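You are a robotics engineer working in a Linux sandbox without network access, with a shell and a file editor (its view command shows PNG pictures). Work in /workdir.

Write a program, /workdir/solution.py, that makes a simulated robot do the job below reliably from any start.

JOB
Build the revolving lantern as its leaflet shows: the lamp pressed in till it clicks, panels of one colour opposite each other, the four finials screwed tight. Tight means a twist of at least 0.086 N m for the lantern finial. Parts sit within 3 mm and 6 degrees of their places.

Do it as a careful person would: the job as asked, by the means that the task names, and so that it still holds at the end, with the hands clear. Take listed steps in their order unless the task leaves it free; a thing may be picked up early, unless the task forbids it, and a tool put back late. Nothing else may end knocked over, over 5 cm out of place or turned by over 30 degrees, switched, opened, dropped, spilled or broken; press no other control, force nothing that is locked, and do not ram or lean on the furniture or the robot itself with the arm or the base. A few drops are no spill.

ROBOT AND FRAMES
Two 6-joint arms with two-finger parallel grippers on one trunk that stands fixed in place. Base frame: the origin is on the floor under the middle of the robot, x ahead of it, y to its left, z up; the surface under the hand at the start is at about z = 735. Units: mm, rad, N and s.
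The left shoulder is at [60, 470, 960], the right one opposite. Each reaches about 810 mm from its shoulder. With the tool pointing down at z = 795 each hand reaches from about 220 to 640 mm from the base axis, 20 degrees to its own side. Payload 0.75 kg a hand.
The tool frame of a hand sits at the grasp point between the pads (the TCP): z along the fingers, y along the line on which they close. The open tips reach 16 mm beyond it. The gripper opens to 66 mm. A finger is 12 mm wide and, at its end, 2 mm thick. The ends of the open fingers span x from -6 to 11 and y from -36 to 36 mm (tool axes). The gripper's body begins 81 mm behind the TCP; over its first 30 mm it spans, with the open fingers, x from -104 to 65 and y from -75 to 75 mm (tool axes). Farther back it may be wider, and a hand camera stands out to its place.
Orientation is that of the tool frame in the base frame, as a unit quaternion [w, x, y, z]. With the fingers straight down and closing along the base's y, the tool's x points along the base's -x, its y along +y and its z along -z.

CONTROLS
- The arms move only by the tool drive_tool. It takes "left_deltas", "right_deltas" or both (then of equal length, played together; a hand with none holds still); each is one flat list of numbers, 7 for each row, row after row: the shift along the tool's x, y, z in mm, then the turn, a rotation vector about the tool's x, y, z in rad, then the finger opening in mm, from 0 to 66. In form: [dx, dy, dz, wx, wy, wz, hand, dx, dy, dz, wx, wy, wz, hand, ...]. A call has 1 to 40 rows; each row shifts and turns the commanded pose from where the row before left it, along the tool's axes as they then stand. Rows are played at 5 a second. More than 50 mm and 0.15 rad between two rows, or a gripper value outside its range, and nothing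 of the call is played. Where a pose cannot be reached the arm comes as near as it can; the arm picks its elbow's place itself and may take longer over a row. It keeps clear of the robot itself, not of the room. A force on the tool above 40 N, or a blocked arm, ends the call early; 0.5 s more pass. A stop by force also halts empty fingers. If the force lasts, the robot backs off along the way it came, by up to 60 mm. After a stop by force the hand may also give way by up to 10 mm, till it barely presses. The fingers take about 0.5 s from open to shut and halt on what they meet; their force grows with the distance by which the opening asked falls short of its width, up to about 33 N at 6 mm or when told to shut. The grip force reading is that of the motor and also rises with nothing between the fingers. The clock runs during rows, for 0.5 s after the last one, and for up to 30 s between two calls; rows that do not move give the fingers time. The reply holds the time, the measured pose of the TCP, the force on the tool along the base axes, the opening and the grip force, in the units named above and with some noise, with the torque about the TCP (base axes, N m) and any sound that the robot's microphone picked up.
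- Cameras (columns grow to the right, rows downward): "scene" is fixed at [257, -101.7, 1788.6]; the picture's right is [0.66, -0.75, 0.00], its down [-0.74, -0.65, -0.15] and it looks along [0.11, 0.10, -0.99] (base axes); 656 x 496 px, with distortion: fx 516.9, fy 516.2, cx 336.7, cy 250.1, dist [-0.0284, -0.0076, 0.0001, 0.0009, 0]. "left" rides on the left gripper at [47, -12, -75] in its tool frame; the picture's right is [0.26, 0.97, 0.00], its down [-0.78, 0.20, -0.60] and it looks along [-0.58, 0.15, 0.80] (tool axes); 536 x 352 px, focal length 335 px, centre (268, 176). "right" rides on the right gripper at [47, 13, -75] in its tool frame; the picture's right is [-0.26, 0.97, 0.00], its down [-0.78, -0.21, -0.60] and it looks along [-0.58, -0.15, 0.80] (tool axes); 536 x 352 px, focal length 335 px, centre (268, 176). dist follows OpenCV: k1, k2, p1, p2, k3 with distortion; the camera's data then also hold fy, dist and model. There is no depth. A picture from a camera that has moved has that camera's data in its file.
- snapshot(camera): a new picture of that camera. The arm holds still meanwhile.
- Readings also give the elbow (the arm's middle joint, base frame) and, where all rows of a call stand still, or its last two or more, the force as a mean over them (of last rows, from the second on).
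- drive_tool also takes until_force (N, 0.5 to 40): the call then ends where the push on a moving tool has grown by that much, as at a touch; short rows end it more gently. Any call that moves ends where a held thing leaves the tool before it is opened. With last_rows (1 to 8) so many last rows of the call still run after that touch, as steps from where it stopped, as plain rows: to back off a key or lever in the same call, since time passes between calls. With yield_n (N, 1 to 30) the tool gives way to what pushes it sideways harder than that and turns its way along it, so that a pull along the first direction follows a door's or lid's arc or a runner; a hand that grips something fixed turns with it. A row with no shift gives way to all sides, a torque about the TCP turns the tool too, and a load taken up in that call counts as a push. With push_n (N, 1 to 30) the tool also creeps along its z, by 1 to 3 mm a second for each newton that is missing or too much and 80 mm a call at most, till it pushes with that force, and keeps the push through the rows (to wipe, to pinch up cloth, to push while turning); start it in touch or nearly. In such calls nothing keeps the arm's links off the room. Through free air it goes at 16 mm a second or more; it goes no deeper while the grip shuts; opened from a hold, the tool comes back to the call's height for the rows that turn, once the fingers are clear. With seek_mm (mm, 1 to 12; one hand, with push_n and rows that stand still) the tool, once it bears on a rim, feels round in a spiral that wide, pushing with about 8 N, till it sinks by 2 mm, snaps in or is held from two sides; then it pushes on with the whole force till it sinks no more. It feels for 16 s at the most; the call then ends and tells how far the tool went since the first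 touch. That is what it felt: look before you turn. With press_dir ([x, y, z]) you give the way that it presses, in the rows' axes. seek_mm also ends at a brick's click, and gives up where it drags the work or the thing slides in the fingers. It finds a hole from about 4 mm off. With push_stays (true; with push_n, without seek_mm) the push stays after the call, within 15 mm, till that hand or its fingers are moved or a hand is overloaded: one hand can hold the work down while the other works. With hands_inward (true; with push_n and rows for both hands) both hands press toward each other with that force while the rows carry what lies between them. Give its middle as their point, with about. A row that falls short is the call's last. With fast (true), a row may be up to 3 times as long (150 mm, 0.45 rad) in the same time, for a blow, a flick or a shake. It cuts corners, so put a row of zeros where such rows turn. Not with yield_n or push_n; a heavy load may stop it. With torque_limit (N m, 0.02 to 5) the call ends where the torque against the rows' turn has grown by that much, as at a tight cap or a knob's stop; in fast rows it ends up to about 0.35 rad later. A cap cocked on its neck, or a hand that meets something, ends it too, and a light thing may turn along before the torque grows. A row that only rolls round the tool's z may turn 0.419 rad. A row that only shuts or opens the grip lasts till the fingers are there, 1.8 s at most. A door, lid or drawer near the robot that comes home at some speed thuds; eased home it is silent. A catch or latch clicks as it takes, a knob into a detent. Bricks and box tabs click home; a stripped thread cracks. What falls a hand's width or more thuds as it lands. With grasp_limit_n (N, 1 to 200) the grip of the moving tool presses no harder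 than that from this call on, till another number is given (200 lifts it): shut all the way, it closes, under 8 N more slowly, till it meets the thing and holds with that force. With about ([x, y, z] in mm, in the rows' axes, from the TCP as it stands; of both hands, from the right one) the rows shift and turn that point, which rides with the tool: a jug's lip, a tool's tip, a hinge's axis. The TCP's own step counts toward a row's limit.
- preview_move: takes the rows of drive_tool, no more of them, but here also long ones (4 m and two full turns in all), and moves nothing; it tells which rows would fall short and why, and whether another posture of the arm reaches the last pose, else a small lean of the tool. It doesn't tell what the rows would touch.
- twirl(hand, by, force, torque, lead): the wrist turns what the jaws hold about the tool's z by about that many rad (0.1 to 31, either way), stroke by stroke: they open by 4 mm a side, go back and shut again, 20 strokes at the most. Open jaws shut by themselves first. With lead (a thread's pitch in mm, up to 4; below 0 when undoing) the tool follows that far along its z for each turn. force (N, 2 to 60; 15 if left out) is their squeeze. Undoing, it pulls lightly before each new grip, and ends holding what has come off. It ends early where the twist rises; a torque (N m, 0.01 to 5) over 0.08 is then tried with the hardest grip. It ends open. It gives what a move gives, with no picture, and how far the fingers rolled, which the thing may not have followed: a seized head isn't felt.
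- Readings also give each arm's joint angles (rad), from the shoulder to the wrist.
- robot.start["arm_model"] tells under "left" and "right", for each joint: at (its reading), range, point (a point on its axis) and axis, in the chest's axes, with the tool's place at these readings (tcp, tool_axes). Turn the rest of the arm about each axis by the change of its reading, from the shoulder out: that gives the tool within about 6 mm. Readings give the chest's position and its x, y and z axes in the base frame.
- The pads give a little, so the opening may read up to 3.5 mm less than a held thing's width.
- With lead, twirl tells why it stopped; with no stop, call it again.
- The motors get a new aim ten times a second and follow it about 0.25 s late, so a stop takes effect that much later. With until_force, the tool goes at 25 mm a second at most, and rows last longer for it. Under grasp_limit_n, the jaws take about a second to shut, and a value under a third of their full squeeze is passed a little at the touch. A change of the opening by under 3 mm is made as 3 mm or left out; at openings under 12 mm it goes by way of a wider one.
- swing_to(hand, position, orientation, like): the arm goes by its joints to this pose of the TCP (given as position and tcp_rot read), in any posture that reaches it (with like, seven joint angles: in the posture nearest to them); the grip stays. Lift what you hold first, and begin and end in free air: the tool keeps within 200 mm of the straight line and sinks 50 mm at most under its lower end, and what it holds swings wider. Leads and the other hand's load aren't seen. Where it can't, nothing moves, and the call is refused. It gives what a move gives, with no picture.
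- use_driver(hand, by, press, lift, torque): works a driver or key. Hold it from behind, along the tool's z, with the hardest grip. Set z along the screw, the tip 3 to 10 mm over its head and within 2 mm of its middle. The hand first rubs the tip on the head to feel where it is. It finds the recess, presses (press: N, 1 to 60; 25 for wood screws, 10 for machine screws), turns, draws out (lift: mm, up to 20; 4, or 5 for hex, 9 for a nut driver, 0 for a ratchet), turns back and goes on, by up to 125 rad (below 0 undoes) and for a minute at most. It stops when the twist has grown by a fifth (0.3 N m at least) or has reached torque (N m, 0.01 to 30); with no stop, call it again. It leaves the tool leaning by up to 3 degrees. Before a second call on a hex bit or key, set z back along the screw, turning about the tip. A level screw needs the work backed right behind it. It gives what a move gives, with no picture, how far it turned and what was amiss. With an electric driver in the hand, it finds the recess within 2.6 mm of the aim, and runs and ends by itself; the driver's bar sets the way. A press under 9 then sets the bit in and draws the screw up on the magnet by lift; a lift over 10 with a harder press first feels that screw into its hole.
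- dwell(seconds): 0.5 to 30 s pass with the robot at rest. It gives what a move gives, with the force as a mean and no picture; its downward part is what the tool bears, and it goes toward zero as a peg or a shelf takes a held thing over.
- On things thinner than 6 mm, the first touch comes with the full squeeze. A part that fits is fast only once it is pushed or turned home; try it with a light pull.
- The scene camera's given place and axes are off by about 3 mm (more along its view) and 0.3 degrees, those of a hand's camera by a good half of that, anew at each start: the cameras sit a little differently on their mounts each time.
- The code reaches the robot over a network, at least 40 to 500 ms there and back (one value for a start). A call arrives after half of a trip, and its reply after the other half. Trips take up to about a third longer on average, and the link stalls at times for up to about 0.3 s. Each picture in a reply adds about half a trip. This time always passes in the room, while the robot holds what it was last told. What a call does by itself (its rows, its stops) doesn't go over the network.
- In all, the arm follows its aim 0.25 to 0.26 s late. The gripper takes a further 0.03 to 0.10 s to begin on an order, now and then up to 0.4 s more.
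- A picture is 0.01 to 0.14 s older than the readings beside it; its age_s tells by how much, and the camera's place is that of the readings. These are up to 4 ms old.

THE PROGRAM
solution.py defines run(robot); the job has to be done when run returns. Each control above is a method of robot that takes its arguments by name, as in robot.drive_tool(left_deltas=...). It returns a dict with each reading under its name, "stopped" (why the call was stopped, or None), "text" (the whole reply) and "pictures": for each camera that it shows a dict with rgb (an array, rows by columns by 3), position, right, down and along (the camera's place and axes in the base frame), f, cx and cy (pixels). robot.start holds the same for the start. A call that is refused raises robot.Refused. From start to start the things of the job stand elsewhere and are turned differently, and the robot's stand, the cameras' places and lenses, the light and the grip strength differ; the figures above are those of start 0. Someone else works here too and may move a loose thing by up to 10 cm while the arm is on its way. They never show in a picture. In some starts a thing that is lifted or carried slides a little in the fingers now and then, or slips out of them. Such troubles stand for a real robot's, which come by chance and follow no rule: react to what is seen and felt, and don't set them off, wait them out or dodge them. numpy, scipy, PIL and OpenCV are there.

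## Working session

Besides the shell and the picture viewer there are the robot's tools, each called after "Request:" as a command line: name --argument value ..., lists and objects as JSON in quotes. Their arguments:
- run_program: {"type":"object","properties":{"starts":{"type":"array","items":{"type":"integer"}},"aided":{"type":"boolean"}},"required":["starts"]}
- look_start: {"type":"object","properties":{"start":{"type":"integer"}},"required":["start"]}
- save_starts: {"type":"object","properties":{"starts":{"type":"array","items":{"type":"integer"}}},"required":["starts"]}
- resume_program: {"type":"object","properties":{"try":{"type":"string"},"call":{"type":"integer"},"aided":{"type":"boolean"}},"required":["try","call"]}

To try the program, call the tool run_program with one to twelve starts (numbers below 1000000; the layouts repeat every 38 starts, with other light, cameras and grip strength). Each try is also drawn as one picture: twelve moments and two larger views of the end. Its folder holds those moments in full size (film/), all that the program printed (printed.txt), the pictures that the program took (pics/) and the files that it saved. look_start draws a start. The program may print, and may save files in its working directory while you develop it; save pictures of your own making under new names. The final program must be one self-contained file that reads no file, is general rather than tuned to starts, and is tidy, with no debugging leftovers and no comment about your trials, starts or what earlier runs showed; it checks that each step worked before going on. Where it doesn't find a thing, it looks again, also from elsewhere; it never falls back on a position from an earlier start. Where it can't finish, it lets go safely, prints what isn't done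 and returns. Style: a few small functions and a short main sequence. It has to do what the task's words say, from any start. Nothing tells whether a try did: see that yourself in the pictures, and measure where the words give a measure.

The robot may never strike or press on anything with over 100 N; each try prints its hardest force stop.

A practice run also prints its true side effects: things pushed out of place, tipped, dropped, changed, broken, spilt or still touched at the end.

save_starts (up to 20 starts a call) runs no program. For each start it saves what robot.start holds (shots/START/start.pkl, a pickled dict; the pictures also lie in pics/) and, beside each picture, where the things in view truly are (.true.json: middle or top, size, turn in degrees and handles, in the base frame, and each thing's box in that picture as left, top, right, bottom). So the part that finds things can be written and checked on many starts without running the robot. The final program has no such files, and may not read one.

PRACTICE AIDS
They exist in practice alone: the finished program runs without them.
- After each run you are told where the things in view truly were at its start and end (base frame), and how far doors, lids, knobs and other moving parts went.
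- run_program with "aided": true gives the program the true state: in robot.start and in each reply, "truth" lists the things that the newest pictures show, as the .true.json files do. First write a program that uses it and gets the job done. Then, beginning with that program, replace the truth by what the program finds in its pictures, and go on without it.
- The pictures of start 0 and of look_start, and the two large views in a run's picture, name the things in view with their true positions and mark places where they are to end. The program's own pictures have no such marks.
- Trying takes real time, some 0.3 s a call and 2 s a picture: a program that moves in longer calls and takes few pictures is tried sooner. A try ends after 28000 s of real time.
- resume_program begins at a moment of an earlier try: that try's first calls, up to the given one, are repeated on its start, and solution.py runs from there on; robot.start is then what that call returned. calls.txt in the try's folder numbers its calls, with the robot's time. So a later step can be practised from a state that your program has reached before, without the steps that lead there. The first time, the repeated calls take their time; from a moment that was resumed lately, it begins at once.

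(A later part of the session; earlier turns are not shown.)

```bash
cd /workdir && cat src/i_handle.py
```

```text
# ---------------------------------------------------------------- taking things up and putting them down

@dataclass
class Grasp:
    arm: Arm
    tool: np.ndarray
    grip: np.ndarray
    width: float
    opening: int


def pinches(thing):
    """(point, bearing of the fingers' faces or None for any, width, cost) for the places to pinch a thing."""
    kind, along = thing.kind, thing.pose[:3, 2]
    if kind is BASE:
        walls = [thing.pose @ turn("z", a) for a in (0, 90, 180, 270)]
        return [(apply(T, (s, 50, 22)), heading(T[:3, 0]), kind.width, abs(s) / 30)
                for T in walls for s in (0, -18, 18)]
    if thing.upright and kind is POST:
        return [(apply(thing.pose, (0, 0, z)), heading(thing.pose[:3, k]), kind.width, abs(z - 48) / 40)
                for k in (0, 1) for z in (48, 56)]
    if thing.upright and kind is PANEL:
        return [(apply(thing.pose, (side * s, 0, z)), heading(thing.pose[:3, 0]), kind.width, s / 8)
                for s, z in ((1, 56), (12, 60), (23, 90), (34, 55), (34, 75)) for side in (-1, 1)]
    if thing.upright:
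        return [(thing.heart, None, kind.width, 0)]
    places = [(0, 0, kind.width)] + [(-4, 2, kind.width)] * (kind is FINIAL)
    places += [(-12, 0, 28), (9, 0, 28), (26, 0, 18), (47, 0, 3), (63, 0, 9)] * (kind is LAMP)
    return [(thing.heart + s * along + up * UP, heading(along), width, abs(s) / 15 + up) for s, up, width in places]


def postures(shop, thing, arm, tilts, skews, rolls):
    """(cost, pinch frame, the same without its skew, width, opening) for ways to take the thing, plainest first."""
    options = []
    for point, facing, width, cost in pinches(thing):
        ways = [(b, 0) for b in range(0, 360, 15)] if facing is None else \
            itertools.product((facing, facing + 180), skews)
        for (bearing, skew), tilt, roll in itertools.product(ways, tilts, rolls):
            frame = pointing(point, bearing + skew, tilt, roll)
            q = arm.solve(frame @ shift(z=-10))
            if q is not None:
                effort = cost + abs(skew) / 20 + abs(tilt) / 45 + abs(roll) / 12 + strain(q) + shop.whim()
                opening = min(66, round(width + 13 + abs(skew) / 5))
                options.append((effort, frame, pointing(point, bearing, tilt, roll), width, opening))
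    return sorted(options, key=lambda o: o[0])


def grasps(shop, thing, arm, tilts, skews=(0,), rolls=(0,), obstacles=None, backs=(6, 13)):
    """The grasps that the arm can reach by a free approach, the plainest first.

    The TCP stays back from the pinched point by the first of `backs` that fits, or by what keeps the tips off the top.
    """
    obstacles = obstacles or shop.obstacles(thing)
    for _, frame, straight, width, opening in postures(shop, thing, arm, tilts, skews, rolls):
        tips = apply(frame, box(6.3, opening / 2 + 2.2, (16, 16)))
        short = (shop.top_at(tips + circle(5, 0, 4)[:, None]) + 2 - tips[:, 2]).max() / -frame[2, 2]
        for back in np.maximum(short, backs) if short < 14.5 else ():
            if fits(arm, [frame @ shift(z=-back - d) for d in (0, 23, 46, 70)], opening, obstacles, thing):
                yield Grasp(arm, frame @ shift(z=-back), inv(straight @ shift(z=-back)) @ thing.pose, width, opening)
                break


def fits(arm, poses, opening, obstacles, thing=None):
    """Whether the arm reaches each pose with its gripper clear; only its tips may come close to a top or the thing."""
    gripper = gripper_shape(arm.side, opening)
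    return all(arm.solve(T, 0.01) is not None for T in poses) and all(
        clearance(gripper, T, obstacles[2:], 5) > 4 and clearance(gripper, T, obstacles[:2], 5) > 1.2
        and (thing is None or clearance(gripper, T, [thing.body], 5) > 1) for T in poses)


def site(shop):
    """Where the lantern is built: on the board, close to the right arm and in view of the left."""
    y = max(BOARD[0, 1] + 78, -215 - shop.bench.pose[1, 3])
    return pose(apply(shop.bench.pose, (max(BOARD[0, 0] + 78, 335 - shop.bench.pose[0, 3]), y, 0)),
                shop.bench.pose[:3, :3])


def landings(shop, thing, grasp, attitude, short=0):
    """(cost, pose) for the free, level places where the grasp can set the thing down, the handiest first.

    The poses lie `short` mm above the top.
    """
    arm, kind, obstacles, options = grasp.arm, thing.kind, shop.obstacles(thing), []
    spots = apply(shop.bench.pose, [(x, y, 0) for x in range(-50, 300, 25) for y in range(-720, 120, 25)])
    spots[:, 2] = shop.top_at(spots)
    obstacles += [(TOWER, site(shop))] * (arm is shop.right)
    around = obstacles[2:]
    for shape, at in around:
        spots = spots[shape.depth(apply(inv(at), spots + 8 * UP)) > 38]
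    outward = (spots - SHOULDER["right"]) * (1, 1, 0)
    far = np.linalg.norm(outward, axis=1)
    for yaw in range(0, 360, 15):
        T = turn("z", yaw) @ attitude
        T = shift(*-apply(T, kind.heart)[:2], short - apply(T, kind.shape.corners)[:, 2].min()) @ T
        foot = spots[:, None] + apply(T, kind.shape.corners[::5]) + unit(apply(T, kind.shape.corners[::5])) * 12
        level = (np.ptp(shop.top_at(foot), axis=1) == 0) & (apply(inv(shop.bench.pose), foot)[..., 0].min(1) > -76)
        wrist = apply(T @ inv(grasp.grip), (0, 0, -HAND)) + spots - SHOULDER[arm.side]
        cost = np.abs(far - 370) / 70 + np.abs(spots[:, 1] + 480) / 200
        if T[2, 2] < 0.5:
            cost += np.abs(unit(outward) @ T[:3, 2] - np.where(far < 440, 1, -1))
        options += [(c, pose(s) @ T) for c, s, w in zip(cost[level], spots[level], wrist[level]) if w @ w < 592 ** 2]
    for cost, T in sorted(options, key=lambda o: o[0]):
        tool = T @ inv(grasp.grip)
        q = arm.solve(tool, 0.02)
        way = [tool, shift(z=45) @ tool, tool @ shift(z=-35), tool @ shift(z=-70)]
        if q is not None and strain(q) < 0.9 and clearance(kind.shape, T, around) > 26 \
                and clearance(kind.shape, shift(z=12) @ T, obstacles[1:2]) > 11 \
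                and fits(arm, way, grasp.opening, obstacles):
            yield cost, T


def raising_grasps(shop, thing, obstacles=None):
    """Grasps of a lying thing at half a right angle, from its top end, so that it can be set on its foot."""
    backs = (12,) if thing.kind is FINIAL else (6, 13)
    for grasp in grasps(shop, thing, shop.right, (45, -45), obstacles=obstacles, backs=backs):
        tips = apply(inv(grasp.grip), box(6.3, 0, (16, 16)))
        if abs(angle(grasp.tool[:3, 2], -thing.pose[:3, 2]) - 45) < 9 and grasp.width == thing.kind.width \
                and tips[:, 2].min() > 1.2:
            yield grasp


def plan_standing_up(shop, thing):
    for grasp in raising_grasps(shop, thing):
        for _, goal in landings(shop, thing, grasp, np.eye(4)):
            return grasp, goal
    return None


def any_grasps(shop, thing):
    """Grasps by either hand: first from a coarse choice of attitudes, then from a fine one."""
    widest, backs = 90 if thing.kind is FINIAL else 45, (13,) if thing.pose[2, 2] < -0.9 else (6, 13)
    coarse = ((0, 15, -15, 30, -30, 45, -45, 53, -52, 60),
              (0, 10, -10, 20, -20, 32, -32, 45, -45, 60, -60, 75, -75, 90), (0, 12, -12, 24, -24))
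    fine = (range(-58, 63, 4), range(-87, 88, 6), range(-32, 33, 8))
    for (tilts, skews, rolls), arm in itertools.product((coarse, fine), (shop.right, shop.left)):
        skews = [skew for skew in skews if abs(skew) <= widest]
        yield from itertools.islice(grasps(shop, thing, arm, tilts, skews, rolls, backs=backs), 20)


def leads_on(shop, thing, arm, goal):
    """Whether the right arm gets on better once an arm has carried the thing to the goal."""
    there, obstacles = Thing(thing.kind, goal), shop.obstacles(thing)
    if np.linalg.norm(there.heart - thing.heart) < 20:
        return False
    if arm is shop.right and not there.upright:
        return any(raising_grasps(shop, there, obstacles))
    return any(grasps(shop, there, shop.right, (0, 20, -20) if arm is shop.left else (0,), obstacles=obstacles))


def plan_fetching(shop, thing):
    """Any grasp, and a place from which the right arm gets on better."""
    attitude, tried = np.eye(4) if thing.upright else turn("y", 90), set()
    for grasp in any_grasps(shop, thing):
        for _, goal in itertools.islice(landings(shop, thing, grasp, attitude), 50):
            if goal.tobytes() not in tried and leads_on(shop, thing, grasp.arm, goal):
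                return grasp, goal
            tried.add(goal.tobytes())
    raise NoWay(f"no way to take the {thing.kind.name}")


def reach_and_close(arm, thing, tool, width, within, squeeze=FULL_SQUEEZE):
    """Go in along the fingers and shut them; if they don't meet the thing's width, go back."""
    before, opening = arm.pose, arm.opening
    try:
        arm.line(tool @ shift(z=-28))
        arm.line(tool, step=8)
        arm.settle(tool, within, 3)
        arm.set_opening(0, grasp_limit_n=min(squeeze, thing.kind.squeeze))
        if not max(width - 6, 0.4) < arm.width < opening - 3.5:
            raise Trouble(f"the fingers missed the {thing.kind.name}")
    except Trouble:
        arm.set_opening(opening)
        arm.line(before)
        raise


def pick(shop, thing, grasp, squeeze=FULL_SQUEEZE):
    arm, heart, axis = grasp.arm, thing.heart, thing.pose[:3, 2]
    shop.travel(arm, grasp.tool @ shift(z=-70), grasp.opening, rest=1)
    thing.astray = not shop.confirm(arm.view(), thing) or angle(thing.pose[:3, 2], axis) > 45
    if thing.astray:
        raise Trouble(f"the {thing.kind.name} isn't where it was")
    tool = pose((thing.heart - heart) * (1, 1, 0)) @ grasp.tool
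    reach_and_close(arm, thing, tool, grasp.width, 1.3, squeeze)
    slip = inv(arm.pose) @ tool[:, 3]
    arm.held, arm.grip = thing, shift(slip[0], 0, slip[2]) @ grasp.grip


def let_go(arm, opening, back=70):
    arm.held = None
    arm.set_opening(opening)
    arm.line(arm.pose @ shift(z=-back))


def put_down(shop, arm, T, opening):
    """Set the held thing down at a pose, allowing for how it sits in the hand as far as the gripper has room."""
    thing, planned = arm.held, T @ inv(arm.grip)
    shop.travel(arm, shift(z=45) @ planned, rest=1)
    arm.check_grip(arm.view())
    tool, landed = T @ inv(arm.grip), planned @ arm.grip
    if angle(landed[:3, 2], T[:3, 2]) > 60:
        raise Trouble(f"the {thing.kind.name} has turned in the hand")
    if not fits(arm, [tool], opening, shop.obstacles()):
        bottom, sunk = (apply(at, thing.kind.shape.corners)[:, 2].min() for at in (T, landed))
        tool = shift(z=max(0, bottom - sunk)) @ planned
        NOTE("no room", gap(planned, T @ inv(arm.grip)), bottom - sunk)
    arm.line(shift(z=8) @ tool, step=12)
    arm.line(shift(z=-0.5) @ tool, step=4, trust=0)
    let_go(arm, opening)
    thing.pose = T


def carry(shop, thing, grasp, goal):
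    pick(shop, thing, grasp)
    grasp.arm.line(grasp.arm.pose @ shift(z=-70), step=15)
    put_down(shop, grasp.arm, goal, grasp.opening)
    shop.setbacks = 0


def unload(shop, arm):
    """Set what the hand holds down at a free place."""
    thing = arm.held
    grasp = Grasp(arm, arm.pose, arm.grip, arm.width, min(66, round(arm.width + 14)))
    laid = thing.kind.rests[-1] if thing.kind in (POST, PANEL) else turn("y", 90)
    stands = thing.upright and thing.kind not in (POST, PANEL)
    tipped = pointing((0, 0, 0), 0, 40) @ arm.grip
    attitudes = (np.eye(4), laid, tipped) if stands else (laid, np.eye(4), tipped)
    for attitude, short in itertools.product(attitudes, (0, 4)):
        for _, goal in landings(shop, thing, grasp, attitude, short):
            return put_down(shop, arm, goal, grasp.opening)
    raise NoWay(f"no place to put the {thing.kind.name}")


def empty_hands(shop):
    for arm in shop.arms:
        if arm.held:
            unload(shop, arm)


def plumb_grasp(shop, thing):
    """A grasp from straight above that will still be free when the lantern has grown, or None."""
    obstacles = shop.obstacles(thing) + [(TOWER, site(shop))] * (thing.kind in (ROOF, FINIAL))
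    return next(grasps(shop, thing, shop.right, (0,), obstacles=obstacles), None) if thing.upright else None


def in_the_way(shop, thing):
    return clearance(BASE.shape, site(shop), [thing.body], 60) < 22


def next_move(shop, thing):
    """The carry that brings the thing closer to standing within the right arm's reach; None once it does."""
    if thing.upright:
        handy = angle(thing.pose[:3, 2], UP) < 4 and plumb_grasp(shop, thing) and not in_the_way(shop, thing)
        return None if handy else plan_fetching(shop, thing)
    return plan_standing_up(shop, thing) or plan_fetching(shop, thing)


def make_handy(shop, thing):
    """Stand the thing up where the right hand can take it from straight above."""
    empty_hands(shop)
    for _ in range(6):
        shop.locate(thing)
        move = next_move(shop, thing)
        if move is None:
            return
        carry(shop, thing, *move)
    raise Trouble(f"the {thing.kind.name} didn't come to stand")


def plan_base_move(shop, base):
    """A grasp of one wall, as deep as the base's floor allows since the weight pries at it, and the goal."""
    tilts, skews = (0, 15, 30, -15, 45, -30), (0, 15, -15, 30, -30)
    for grasp in grasps(shop, base, shop.right, tilts, skews, backs=np.arange(8.5, 14)):
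        for yaw in sorted(range(0, 360, 90), key=lambda a: abs(wrap(a - heading(base.pose[:3, 0])))):
            goal = site(shop) @ turn("z", yaw)
            way = [shift(z=up) @ goal @ inv(grasp.grip) for up in (0, 45)]
            if fits(shop.right, way, grasp.opening, shop.obstacles(base)):
                return grasp, goal
    raise Trouble("no way to take the base")
```

```bash
cd /workdir && cat src/j_pass.py && sed -n 20,111p src/g_world.py && cat mp.py mc.py cl.py
```

```text
# ---------------------------------------------------------------- from the racks to the right hand

MEETINGS = [(400, -130, 975), (340, -130, 975), (420, -180, 975), (330, -60, 975), (330, -60, 950)]
TOP_PLACES = {POST: [(0, 98), (0, 104), (0, 109)], PANEL: [(x, z) for z in (100, 96) for x in (0, 12, -12, 24, -24)]}


def top_grips(shop, kind, seats, places):
    """Poses of a post or a panel in a right hand that holds it by its top and can set it in a seat, the best first."""
    gripper, options = gripper_shape("right", round(kind.width + 13)), []
    yaws = range(0, 360, 90 if kind is POST else 180)
    for (x, z), yaw, tilt in itertools.product(places, yaws, (0, 12, -12, 24, -24)):
        tools = [shop.base.pose @ seat @ pointing((x, 0, z), yaw, tilt) for seat in seats]
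        strains = [strain(q) for q in (shop.right.solve(tool, 0.05) for tool in tools) if q is not None]
        if strains and clearance(gripper, tools[0], [t.body for t in shop.mounted()], 5) > 3:
            options.append((min(strains) + (abs(tilt) + abs(x) + 3 * z) / 20, inv(pointing((x, 0, z), yaw, tilt))))
    return [grip for _, grip in sorted(options, key=lambda o: o[0])]


def meeting(shop, thing, left_grip, right_grip, apart=11, leans=(0,)):
    """A pose of the thing at which both hands can hold it at once, or None."""
    (left, right), opening, options = shop.arms, round(thing.kind.width + 13), []
    grippers = [(gripper_shape("left", opening), inv(left_grip)), (gripper_shape("right", opening), inv(right_grip))]
    if clearance(*grippers[0], grippers[1:]) < apart:
        return None
    for point, yaw, lean in itertools.product(MEETINGS, range(0, 360, 15), leans):
        T = pose(point) @ turn("z", yaw) @ turn("y", lean) @ shift(z=-50)
        qs = [arm.solve(T @ inv(grip) @ shift(z=-back), 0.1 - back / 1000)
              for arm, grip in ((left, left_grip), (right, right_grip)) for back in (0, 70)]
        if all(q is not None for q in qs):
            options.append((strain(qs[0]) + strain(qs[2]) + shop.whim(), T, qs[0], qs[2]))
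    for _, T, left_joints, right_joints in sorted(options, key=lambda o: o[0])[:8]:
        there = left.bodies(left_joints, opening)[:2]
        if min(clearance(*body, there) for body in right.bodies(right_joints, opening)[:2]) > apart - 1 \
                and all(clearance(*body, shop.obstacles(thing)) > 20 for body in there + [(thing.kind.shape, T)]):
            return T
    return None


def plan_passing(shop, thing, grips):
    """A grasp by the left hand from which the right hand can take the thing with one of the grips.

    Fingers that come at a skew may reach only a little way over the thing, or they would wedge it in its holder.
    """
    obstacles = shop.obstacles(thing)
    tilts = [sign * tilt for tilt in (75, 68, 60, 52, 45) for sign in (-1, 1)]
    for skew in range(0, 33, 4):
        for grasp in grasps(shop, thing, shop.left, tilts, {skew, -skew}):
            beside = apply(grasp.grip, thing.kind.shape.sparse)
            overlap = 16 - beside[np.abs(beside[:, 0]) < 11 - beside[:, 2] / 3, 2].min()
            way = [shift(z=up) @ grasp.tool for up in (15, 30, 45)]
            if (overlap < 40 or not skew) and fits(shop.left, way, grasp.opening, obstacles) \
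                    and any(meeting(shop, thing, grasp.grip, grip) is not None for grip in grips):
                return grasp
    raise NoWay(f"no way to pass the {thing.kind.name} from hand to hand")


def lift_clear(arm, low):
    """Lift from a pose, and pull on as long as what is held comes along. Gives whether it came out of its holder."""
    arm.line(low, trust=0)
    for up in (32, 45):
        arm.line(shift(z=up) @ low, step=8, trust=0)
        risen = gap(low, arm.pose)[2]
        NOTE("lift", gap(low, arm.pose)[:3], arm.reply["left_contact_force"], arm.width, arm.reply["left_gripper_force"])
        if not 5 < risen < 24:
            break
    return risen >= 24


def take_out(shop, thing, grips):
    """The left hand takes the thing by its side, rights it in its holder and lifts it out; rocks it if it sticks.

    A panel is held lightly till it is out, since a hard grip can wedge it.
    """
    if thing.astray:
        shop.locate(thing)
    arm, grasp = shop.left, plan_passing(shop, thing, grips)
    pick(shop, thing, grasp, 10 if thing.kind is PANEL else FULL_SQUEEZE)
    lean = thing.pose[:3, 2] * (1, 1, 0) * (arm.pose[2, 3] - thing.pose[2, 3]) * thing.upright
    racked, low = thing.pose, pose(-lean) @ arm.pose
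    if any(lift_clear(arm, pose(aside) @ low) for aside in [np.zeros(3), *circle(3, 0, 4)]):
        return arm.set_opening(0, grasp_limit_n=FULL_SQUEEZE)
    arm.line(low, trust=0)
    let_go(arm, grasp.opening)
    thing.pose, thing.astray = racked, True
    raise Trouble(f"the {thing.kind.name} sticks in its holder")


def hold_out(shop, thing, grips):
    """The left hand takes the thing to where the right hand can get it with one of the grips."""
    for apart, leans, grip in itertools.product((9, 4), ((0,), (-50, -25, 25, 50)), grips):
        T = meeting(shop, thing, shop.left.grip, grip, apart, leans)
        if T is not None:
            return shop.travel(shop.left, T @ inv(shop.left.grip))
    raise NoWay(f"the hands can't meet at the {thing.kind.name}")


def free_grip(shop, thing, grips, opening):
    """The best of the grips that the right hand can get, as the left hand holds the thing now."""
    there = shop.left.bodies(opening=opening)[:2]
    for apart, grip in itertools.product((6, 3), grips):
        way = [shop.right.solve(thing.pose @ inv(grip) @ shift(z=-back), 0.02) for back in (0, 60)]
        if all(q is not None and shop.room(shop.right, q, there, opening) > apart for q in way):
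            return grip
    raise Trouble(f"the {thing.kind.name} has moved in the left hand")


def pass_over(shop, thing, seats):
    """The left hand gives the thing to the right hand, which looks how it hangs and takes it by its top.

    The grips high up and off the middle are kept for a thing that has slid in the left hand.
    """
    (left, right), opening, places = shop.arms, thing.kind.width + 13, TOP_PLACES[thing.kind]
    if left.held is not thing:
        take_out(shop, thing, top_grips(shop, thing.kind, seats, places[:1]))
    grips = top_grips(shop, thing.kind, seats, places)
    hold_out(shop, thing, grips)
    across = heading(left.pose[:3, 1])
    shop.aim_across(right, thing.heart, (across, across + 180), left.bodies())
    if not left.check_grip(right.view(), (3, 2, 3, 1.5, 4, 1.5), left.bodies()[:1]):
        raise Trouble(f"the {thing.kind.name} doesn't show in the left hand")
    grip = free_grip(shop, thing, grips, opening)
    NOTE("top grip", inv(grip)[:3, 3], round(angle(grip[:3, 2], -UP)))
    shop.travel(right, thing.pose @ inv(grip) @ shift(z=-60), opening, rest=1)
    _, thing.pose = best_fit(right.view(), thing, left.pose, (1, 2.5, 1, 1, 0.5, 1), left.bodies()[:1])
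    NOTE("fine", gap(np.eye(4), inv(left.pose) @ thing.pose @ inv(left.grip)))
    left.hold(thing)
    reach_and_close(right, thing, thing.pose @ inv(grip), thing.kind.width, 1)
    right.hold(thing)
    let_go(left, opening + 8)
    def whim(self):
        """Noise for the cost of a choice. It grows with the setbacks in a row, so that a new try goes another way."""
        return self.random.uniform(0, 0.8) * self.setbacks

    def other(self, arm):
        return self.right if arm is self.left else self.left

    def resting(self, *but):
        return [t for t in self.things if t not in (*but, self.left.held, self.right.held)]

    @property
    def base(self):
        return next(t for t in self.things if t.kind is BASE)

    def loose(self, *kinds):
        """The things of these kinds that are not yet part of the lantern; one that is in a hand comes first."""
        things = [t for t in self.things if t.kind in kinds and t.seat is None]
        return sorted(things, key=lambda t: t not in (self.left.held, self.right.held))

    def mounted(self):
        return [t for t in self.things if t.seat is not None]

    def mount(self, thing, seat):
        thing.seat, thing.pose, self.newest = seat, self.base.pose @ seat, thing

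    def move_lantern(self, T):
        for thing in self.mounted():
            thing.pose = T @ thing.seat

    def top_at(self, points):
        """Height of the board or the table under points."""
        p = apply(inv(self.bench.pose), points)[..., :2]
        return np.where(((p > BOARD.min(0)[:2]) & (p < BOARD.max(0)[:2])).all(-1), BOARD_Z, TABLE_Z)

    def obstacles(self, *but):
        return [TABLE, self.bench.body, PLATFORM] + [t.body for t in self.resting(*but)]

    # -- moving

    def room(self, arm, q, obstacles, opening=None):
        return min(clearance(shape, at, obstacles) for shape, at in arm.bodies(q, opening))

    def raised(self, arm, q, height):
        """The posture q with the tool lifted to a height, and drawn in as far as that needs."""
        T = tool_at(arm.side, q)
        inward = unit((SHOULDER[arm.side] - T[:3, 3]) * (1, 1, 0))
        options = (arm.solve(pose(UP * (height - T[2, 3]) + inward * d) @ T) for d in range(0, 200, 15))
        return q if height <= T[2, 3] else next((o for o in options if o is not None), q)

    def route(self, arm, goal, obstacles):
        start = arm.joints
        ends = [(tool_at(arm.side, q)[:3, 3], self.room(arm, q, obstacles)) for q in (start, goal)]

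        def clear(q, margin):
            here = tool_at(arm.side, q)[:3, 3]
            need = min(margin, *(room - 2 + margin / 160 * np.linalg.norm(here - end) for end, room in ends))
            return self.room(arm, q, obstacles) > need

        def stepped_out(q):
            options = [arm.solve(pose(step) @ tool_at(arm.side, q)) for step in circle(25, 20, 8)]
            return max([q] + [o for o in options if o is not None], key=lambda o: self.room(arm, o, obstacles))

        for margin, detour in ((16, False), (12, True), (6, False), (6, True)):
            first, last = map(stepped_out, (start, goal)) if detour else (start, goal)
            for height in (0, 830, 870, 910, 950, 1000, 1050, 1110):
                stations = [start, first, self.raised(arm, first, height), self.raised(arm, last, height), last, goal]
                path = joint_path(arm.side, stations)
                if all(clear(q, margin) for a, b in zip([start] + path, path) for q in ((a + b) / 2, b)):
                    return path
        return None

    def travel(self, arm, T, opening=None, rest=0):
        """Take the tool to a pose by a free way; the other arm makes room if it has to."""
        goal, other = arm.solve(T, -0.02), self.other(arm)
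        if goal is None:
            raise Trouble(f"the {arm.side} arm can't reach {T[:3, 3].round()}")
        if opening is not None:
            arm.opening = opening
        path = None
        if other.held or self.room(arm, goal, other.bodies()) > 25:
            path = self.route(arm, goal, self.obstacles() + other.bodies())
        if path is None and T is not PARKED[arm.side]:
            self.park(other)
            path = self.route(arm, goal, self.obstacles() + other.bodies())
        if path is None:
            raise Trouble(f"no free way for the {arm.side} arm")
        arm.follow(path, rest=rest)

    def park(self, *arms):
        for arm in arms:
            if np.linalg.norm(gap(arm.pose, PARKED[arm.side])[:3]) > 40:
                self.travel(arm, PARKED[arm.side])
"""montage of a run's pictures: python mp.py RUN from to [cols] [camera]"""
import glob,os,sys
from PIL import Image, ImageDraw
r=glob.glob('/workdir/runs/'+sys.argv[1])[0]; cols=int(sys.argv[4]) if len(sys.argv)>4 else 5; cam=sys.argv[5] if len(sys.argv)>5 else ''
p=sorted(glob.glob(r+'/pics/*.png'),key=lambda s:int(os.path.basename(s).split('_')[0]))
p=[(i,f) for i,f in enumerate(p)][int(sys.argv[2]):int(sys.argv[3]) or None]; p=[x for x in p if cam in x[1]]
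W=1500//cols; H=W*352//536
M=Image.new('RGB',(W*cols,H*((len(p)+cols-1)//cols)))
for k,(i,f) in enumerate(p):
    im=Image.open(f).convert('RGB').point(lambda v:255*(v/255)**.8).resize((W,H)); ImageDraw.Draw(im).text((2,2),'%d %s'%(i,os.path.basename(f)[:-4]),fill=(0,255,255))
    M.paste(im,(W*(k%cols),H*(k//cols)))
M.save('/workdir/m.png'); print(len(p),M.size)
"""crops: python mc.py RUN i,j,k x y w h [scale]"""
import glob,os,sys
from PIL import Image, ImageDraw
r=glob.glob('/workdir/runs/'+sys.argv[1])[0]; x,y,w,h=map(int,sys.argv[3:7]); s=float(sys.argv[7]) if len(sys.argv)>7 else 2
p=sorted(glob.glob(r+'/pics/*.png'),key=lambda s:int(os.path.basename(s).split('_')[0])); idx=list(eval(sys.argv[2]))
W,H=int(w*s),int(h*s); cols=min(len(idx),1500//W)
M=Image.new('RGB',(W*cols,H*((len(idx)+cols-1)//cols)))
for k,i in enumerate(idx):
    im=Image.open(p[i]).convert('RGB').crop((x,y,x+w,y+h)).point(lambda v:255*(v/255)**.65).resize((W,H),Image.BICUBIC); ImageDraw.Draw(im).text((2,2),'%d %s'%(i,os.path.basename(p[i])[:-4]),fill=(0,255,255))
    M.paste(im,(W*(k%cols),H*(k//cols)))
M.save('/workdir/m.png')
"""calls between pictures: python cl.py RUN i j"""
import sys,glob
L=[l.split() for l in open(glob.glob('/workdir/runs/'+sys.argv[1])[0]+'/calls.txt')]; k=2; out=[]; t=0
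for l in L:
    if l[3]=='snapshot': k+=1
    if int(sys.argv[2])<=k<int(sys.argv[3]): out.append('[%d:pic%d]'%(int(l[0]),k) if l[3]=='snapshot' else '%.1f'%(float(l[1])-t))
    t=float(l[1])
print(' '.join(out))
```

```bash
cd /workdir && for s in 99 105 102 135; do ls runs/047_start$s/pics/*.png | wc -l; done; N=$(ls runs/047_start105/pics/*.png | wc -l); python mp.py 047_start105 $((N-12)) 0 4; cp m.png a105.png; N=$(ls runs/047_start99/pics/*.png | wc -l); python mp.py 047_start99 $((N-16)) 0 4; cp m.png a99.png; python mp.py 047_start102 14 0 8; cp m.png a102.png; N=$(ls runs/047_start135/pics/*.png | wc -l); python mp.py 047_start135 $((N-8)) 0 4; cp m.png a135.png; tail -n 12 runs/047_start105/calls.txt | cut -c1-150
```

```text
113
99
191
68
12 (1500, 738)
16 (1500, 984)
177 (1496, 2806)
8 (1500, 492)
342 662.3 s snapshot
343 664.3 s drive_tool
344 664.6 s snapshot
345 669.0 s drive_tool
346 669.2 s snapshot
347 671.0 s drive_tool
348 672.3 s drive_tool
349 673.7 s drive_tool
350 675.1 s drive_tool
351 679.9 s drive_tool
352 688.7 s drive_tool
353 690.3 s drive_tool
```

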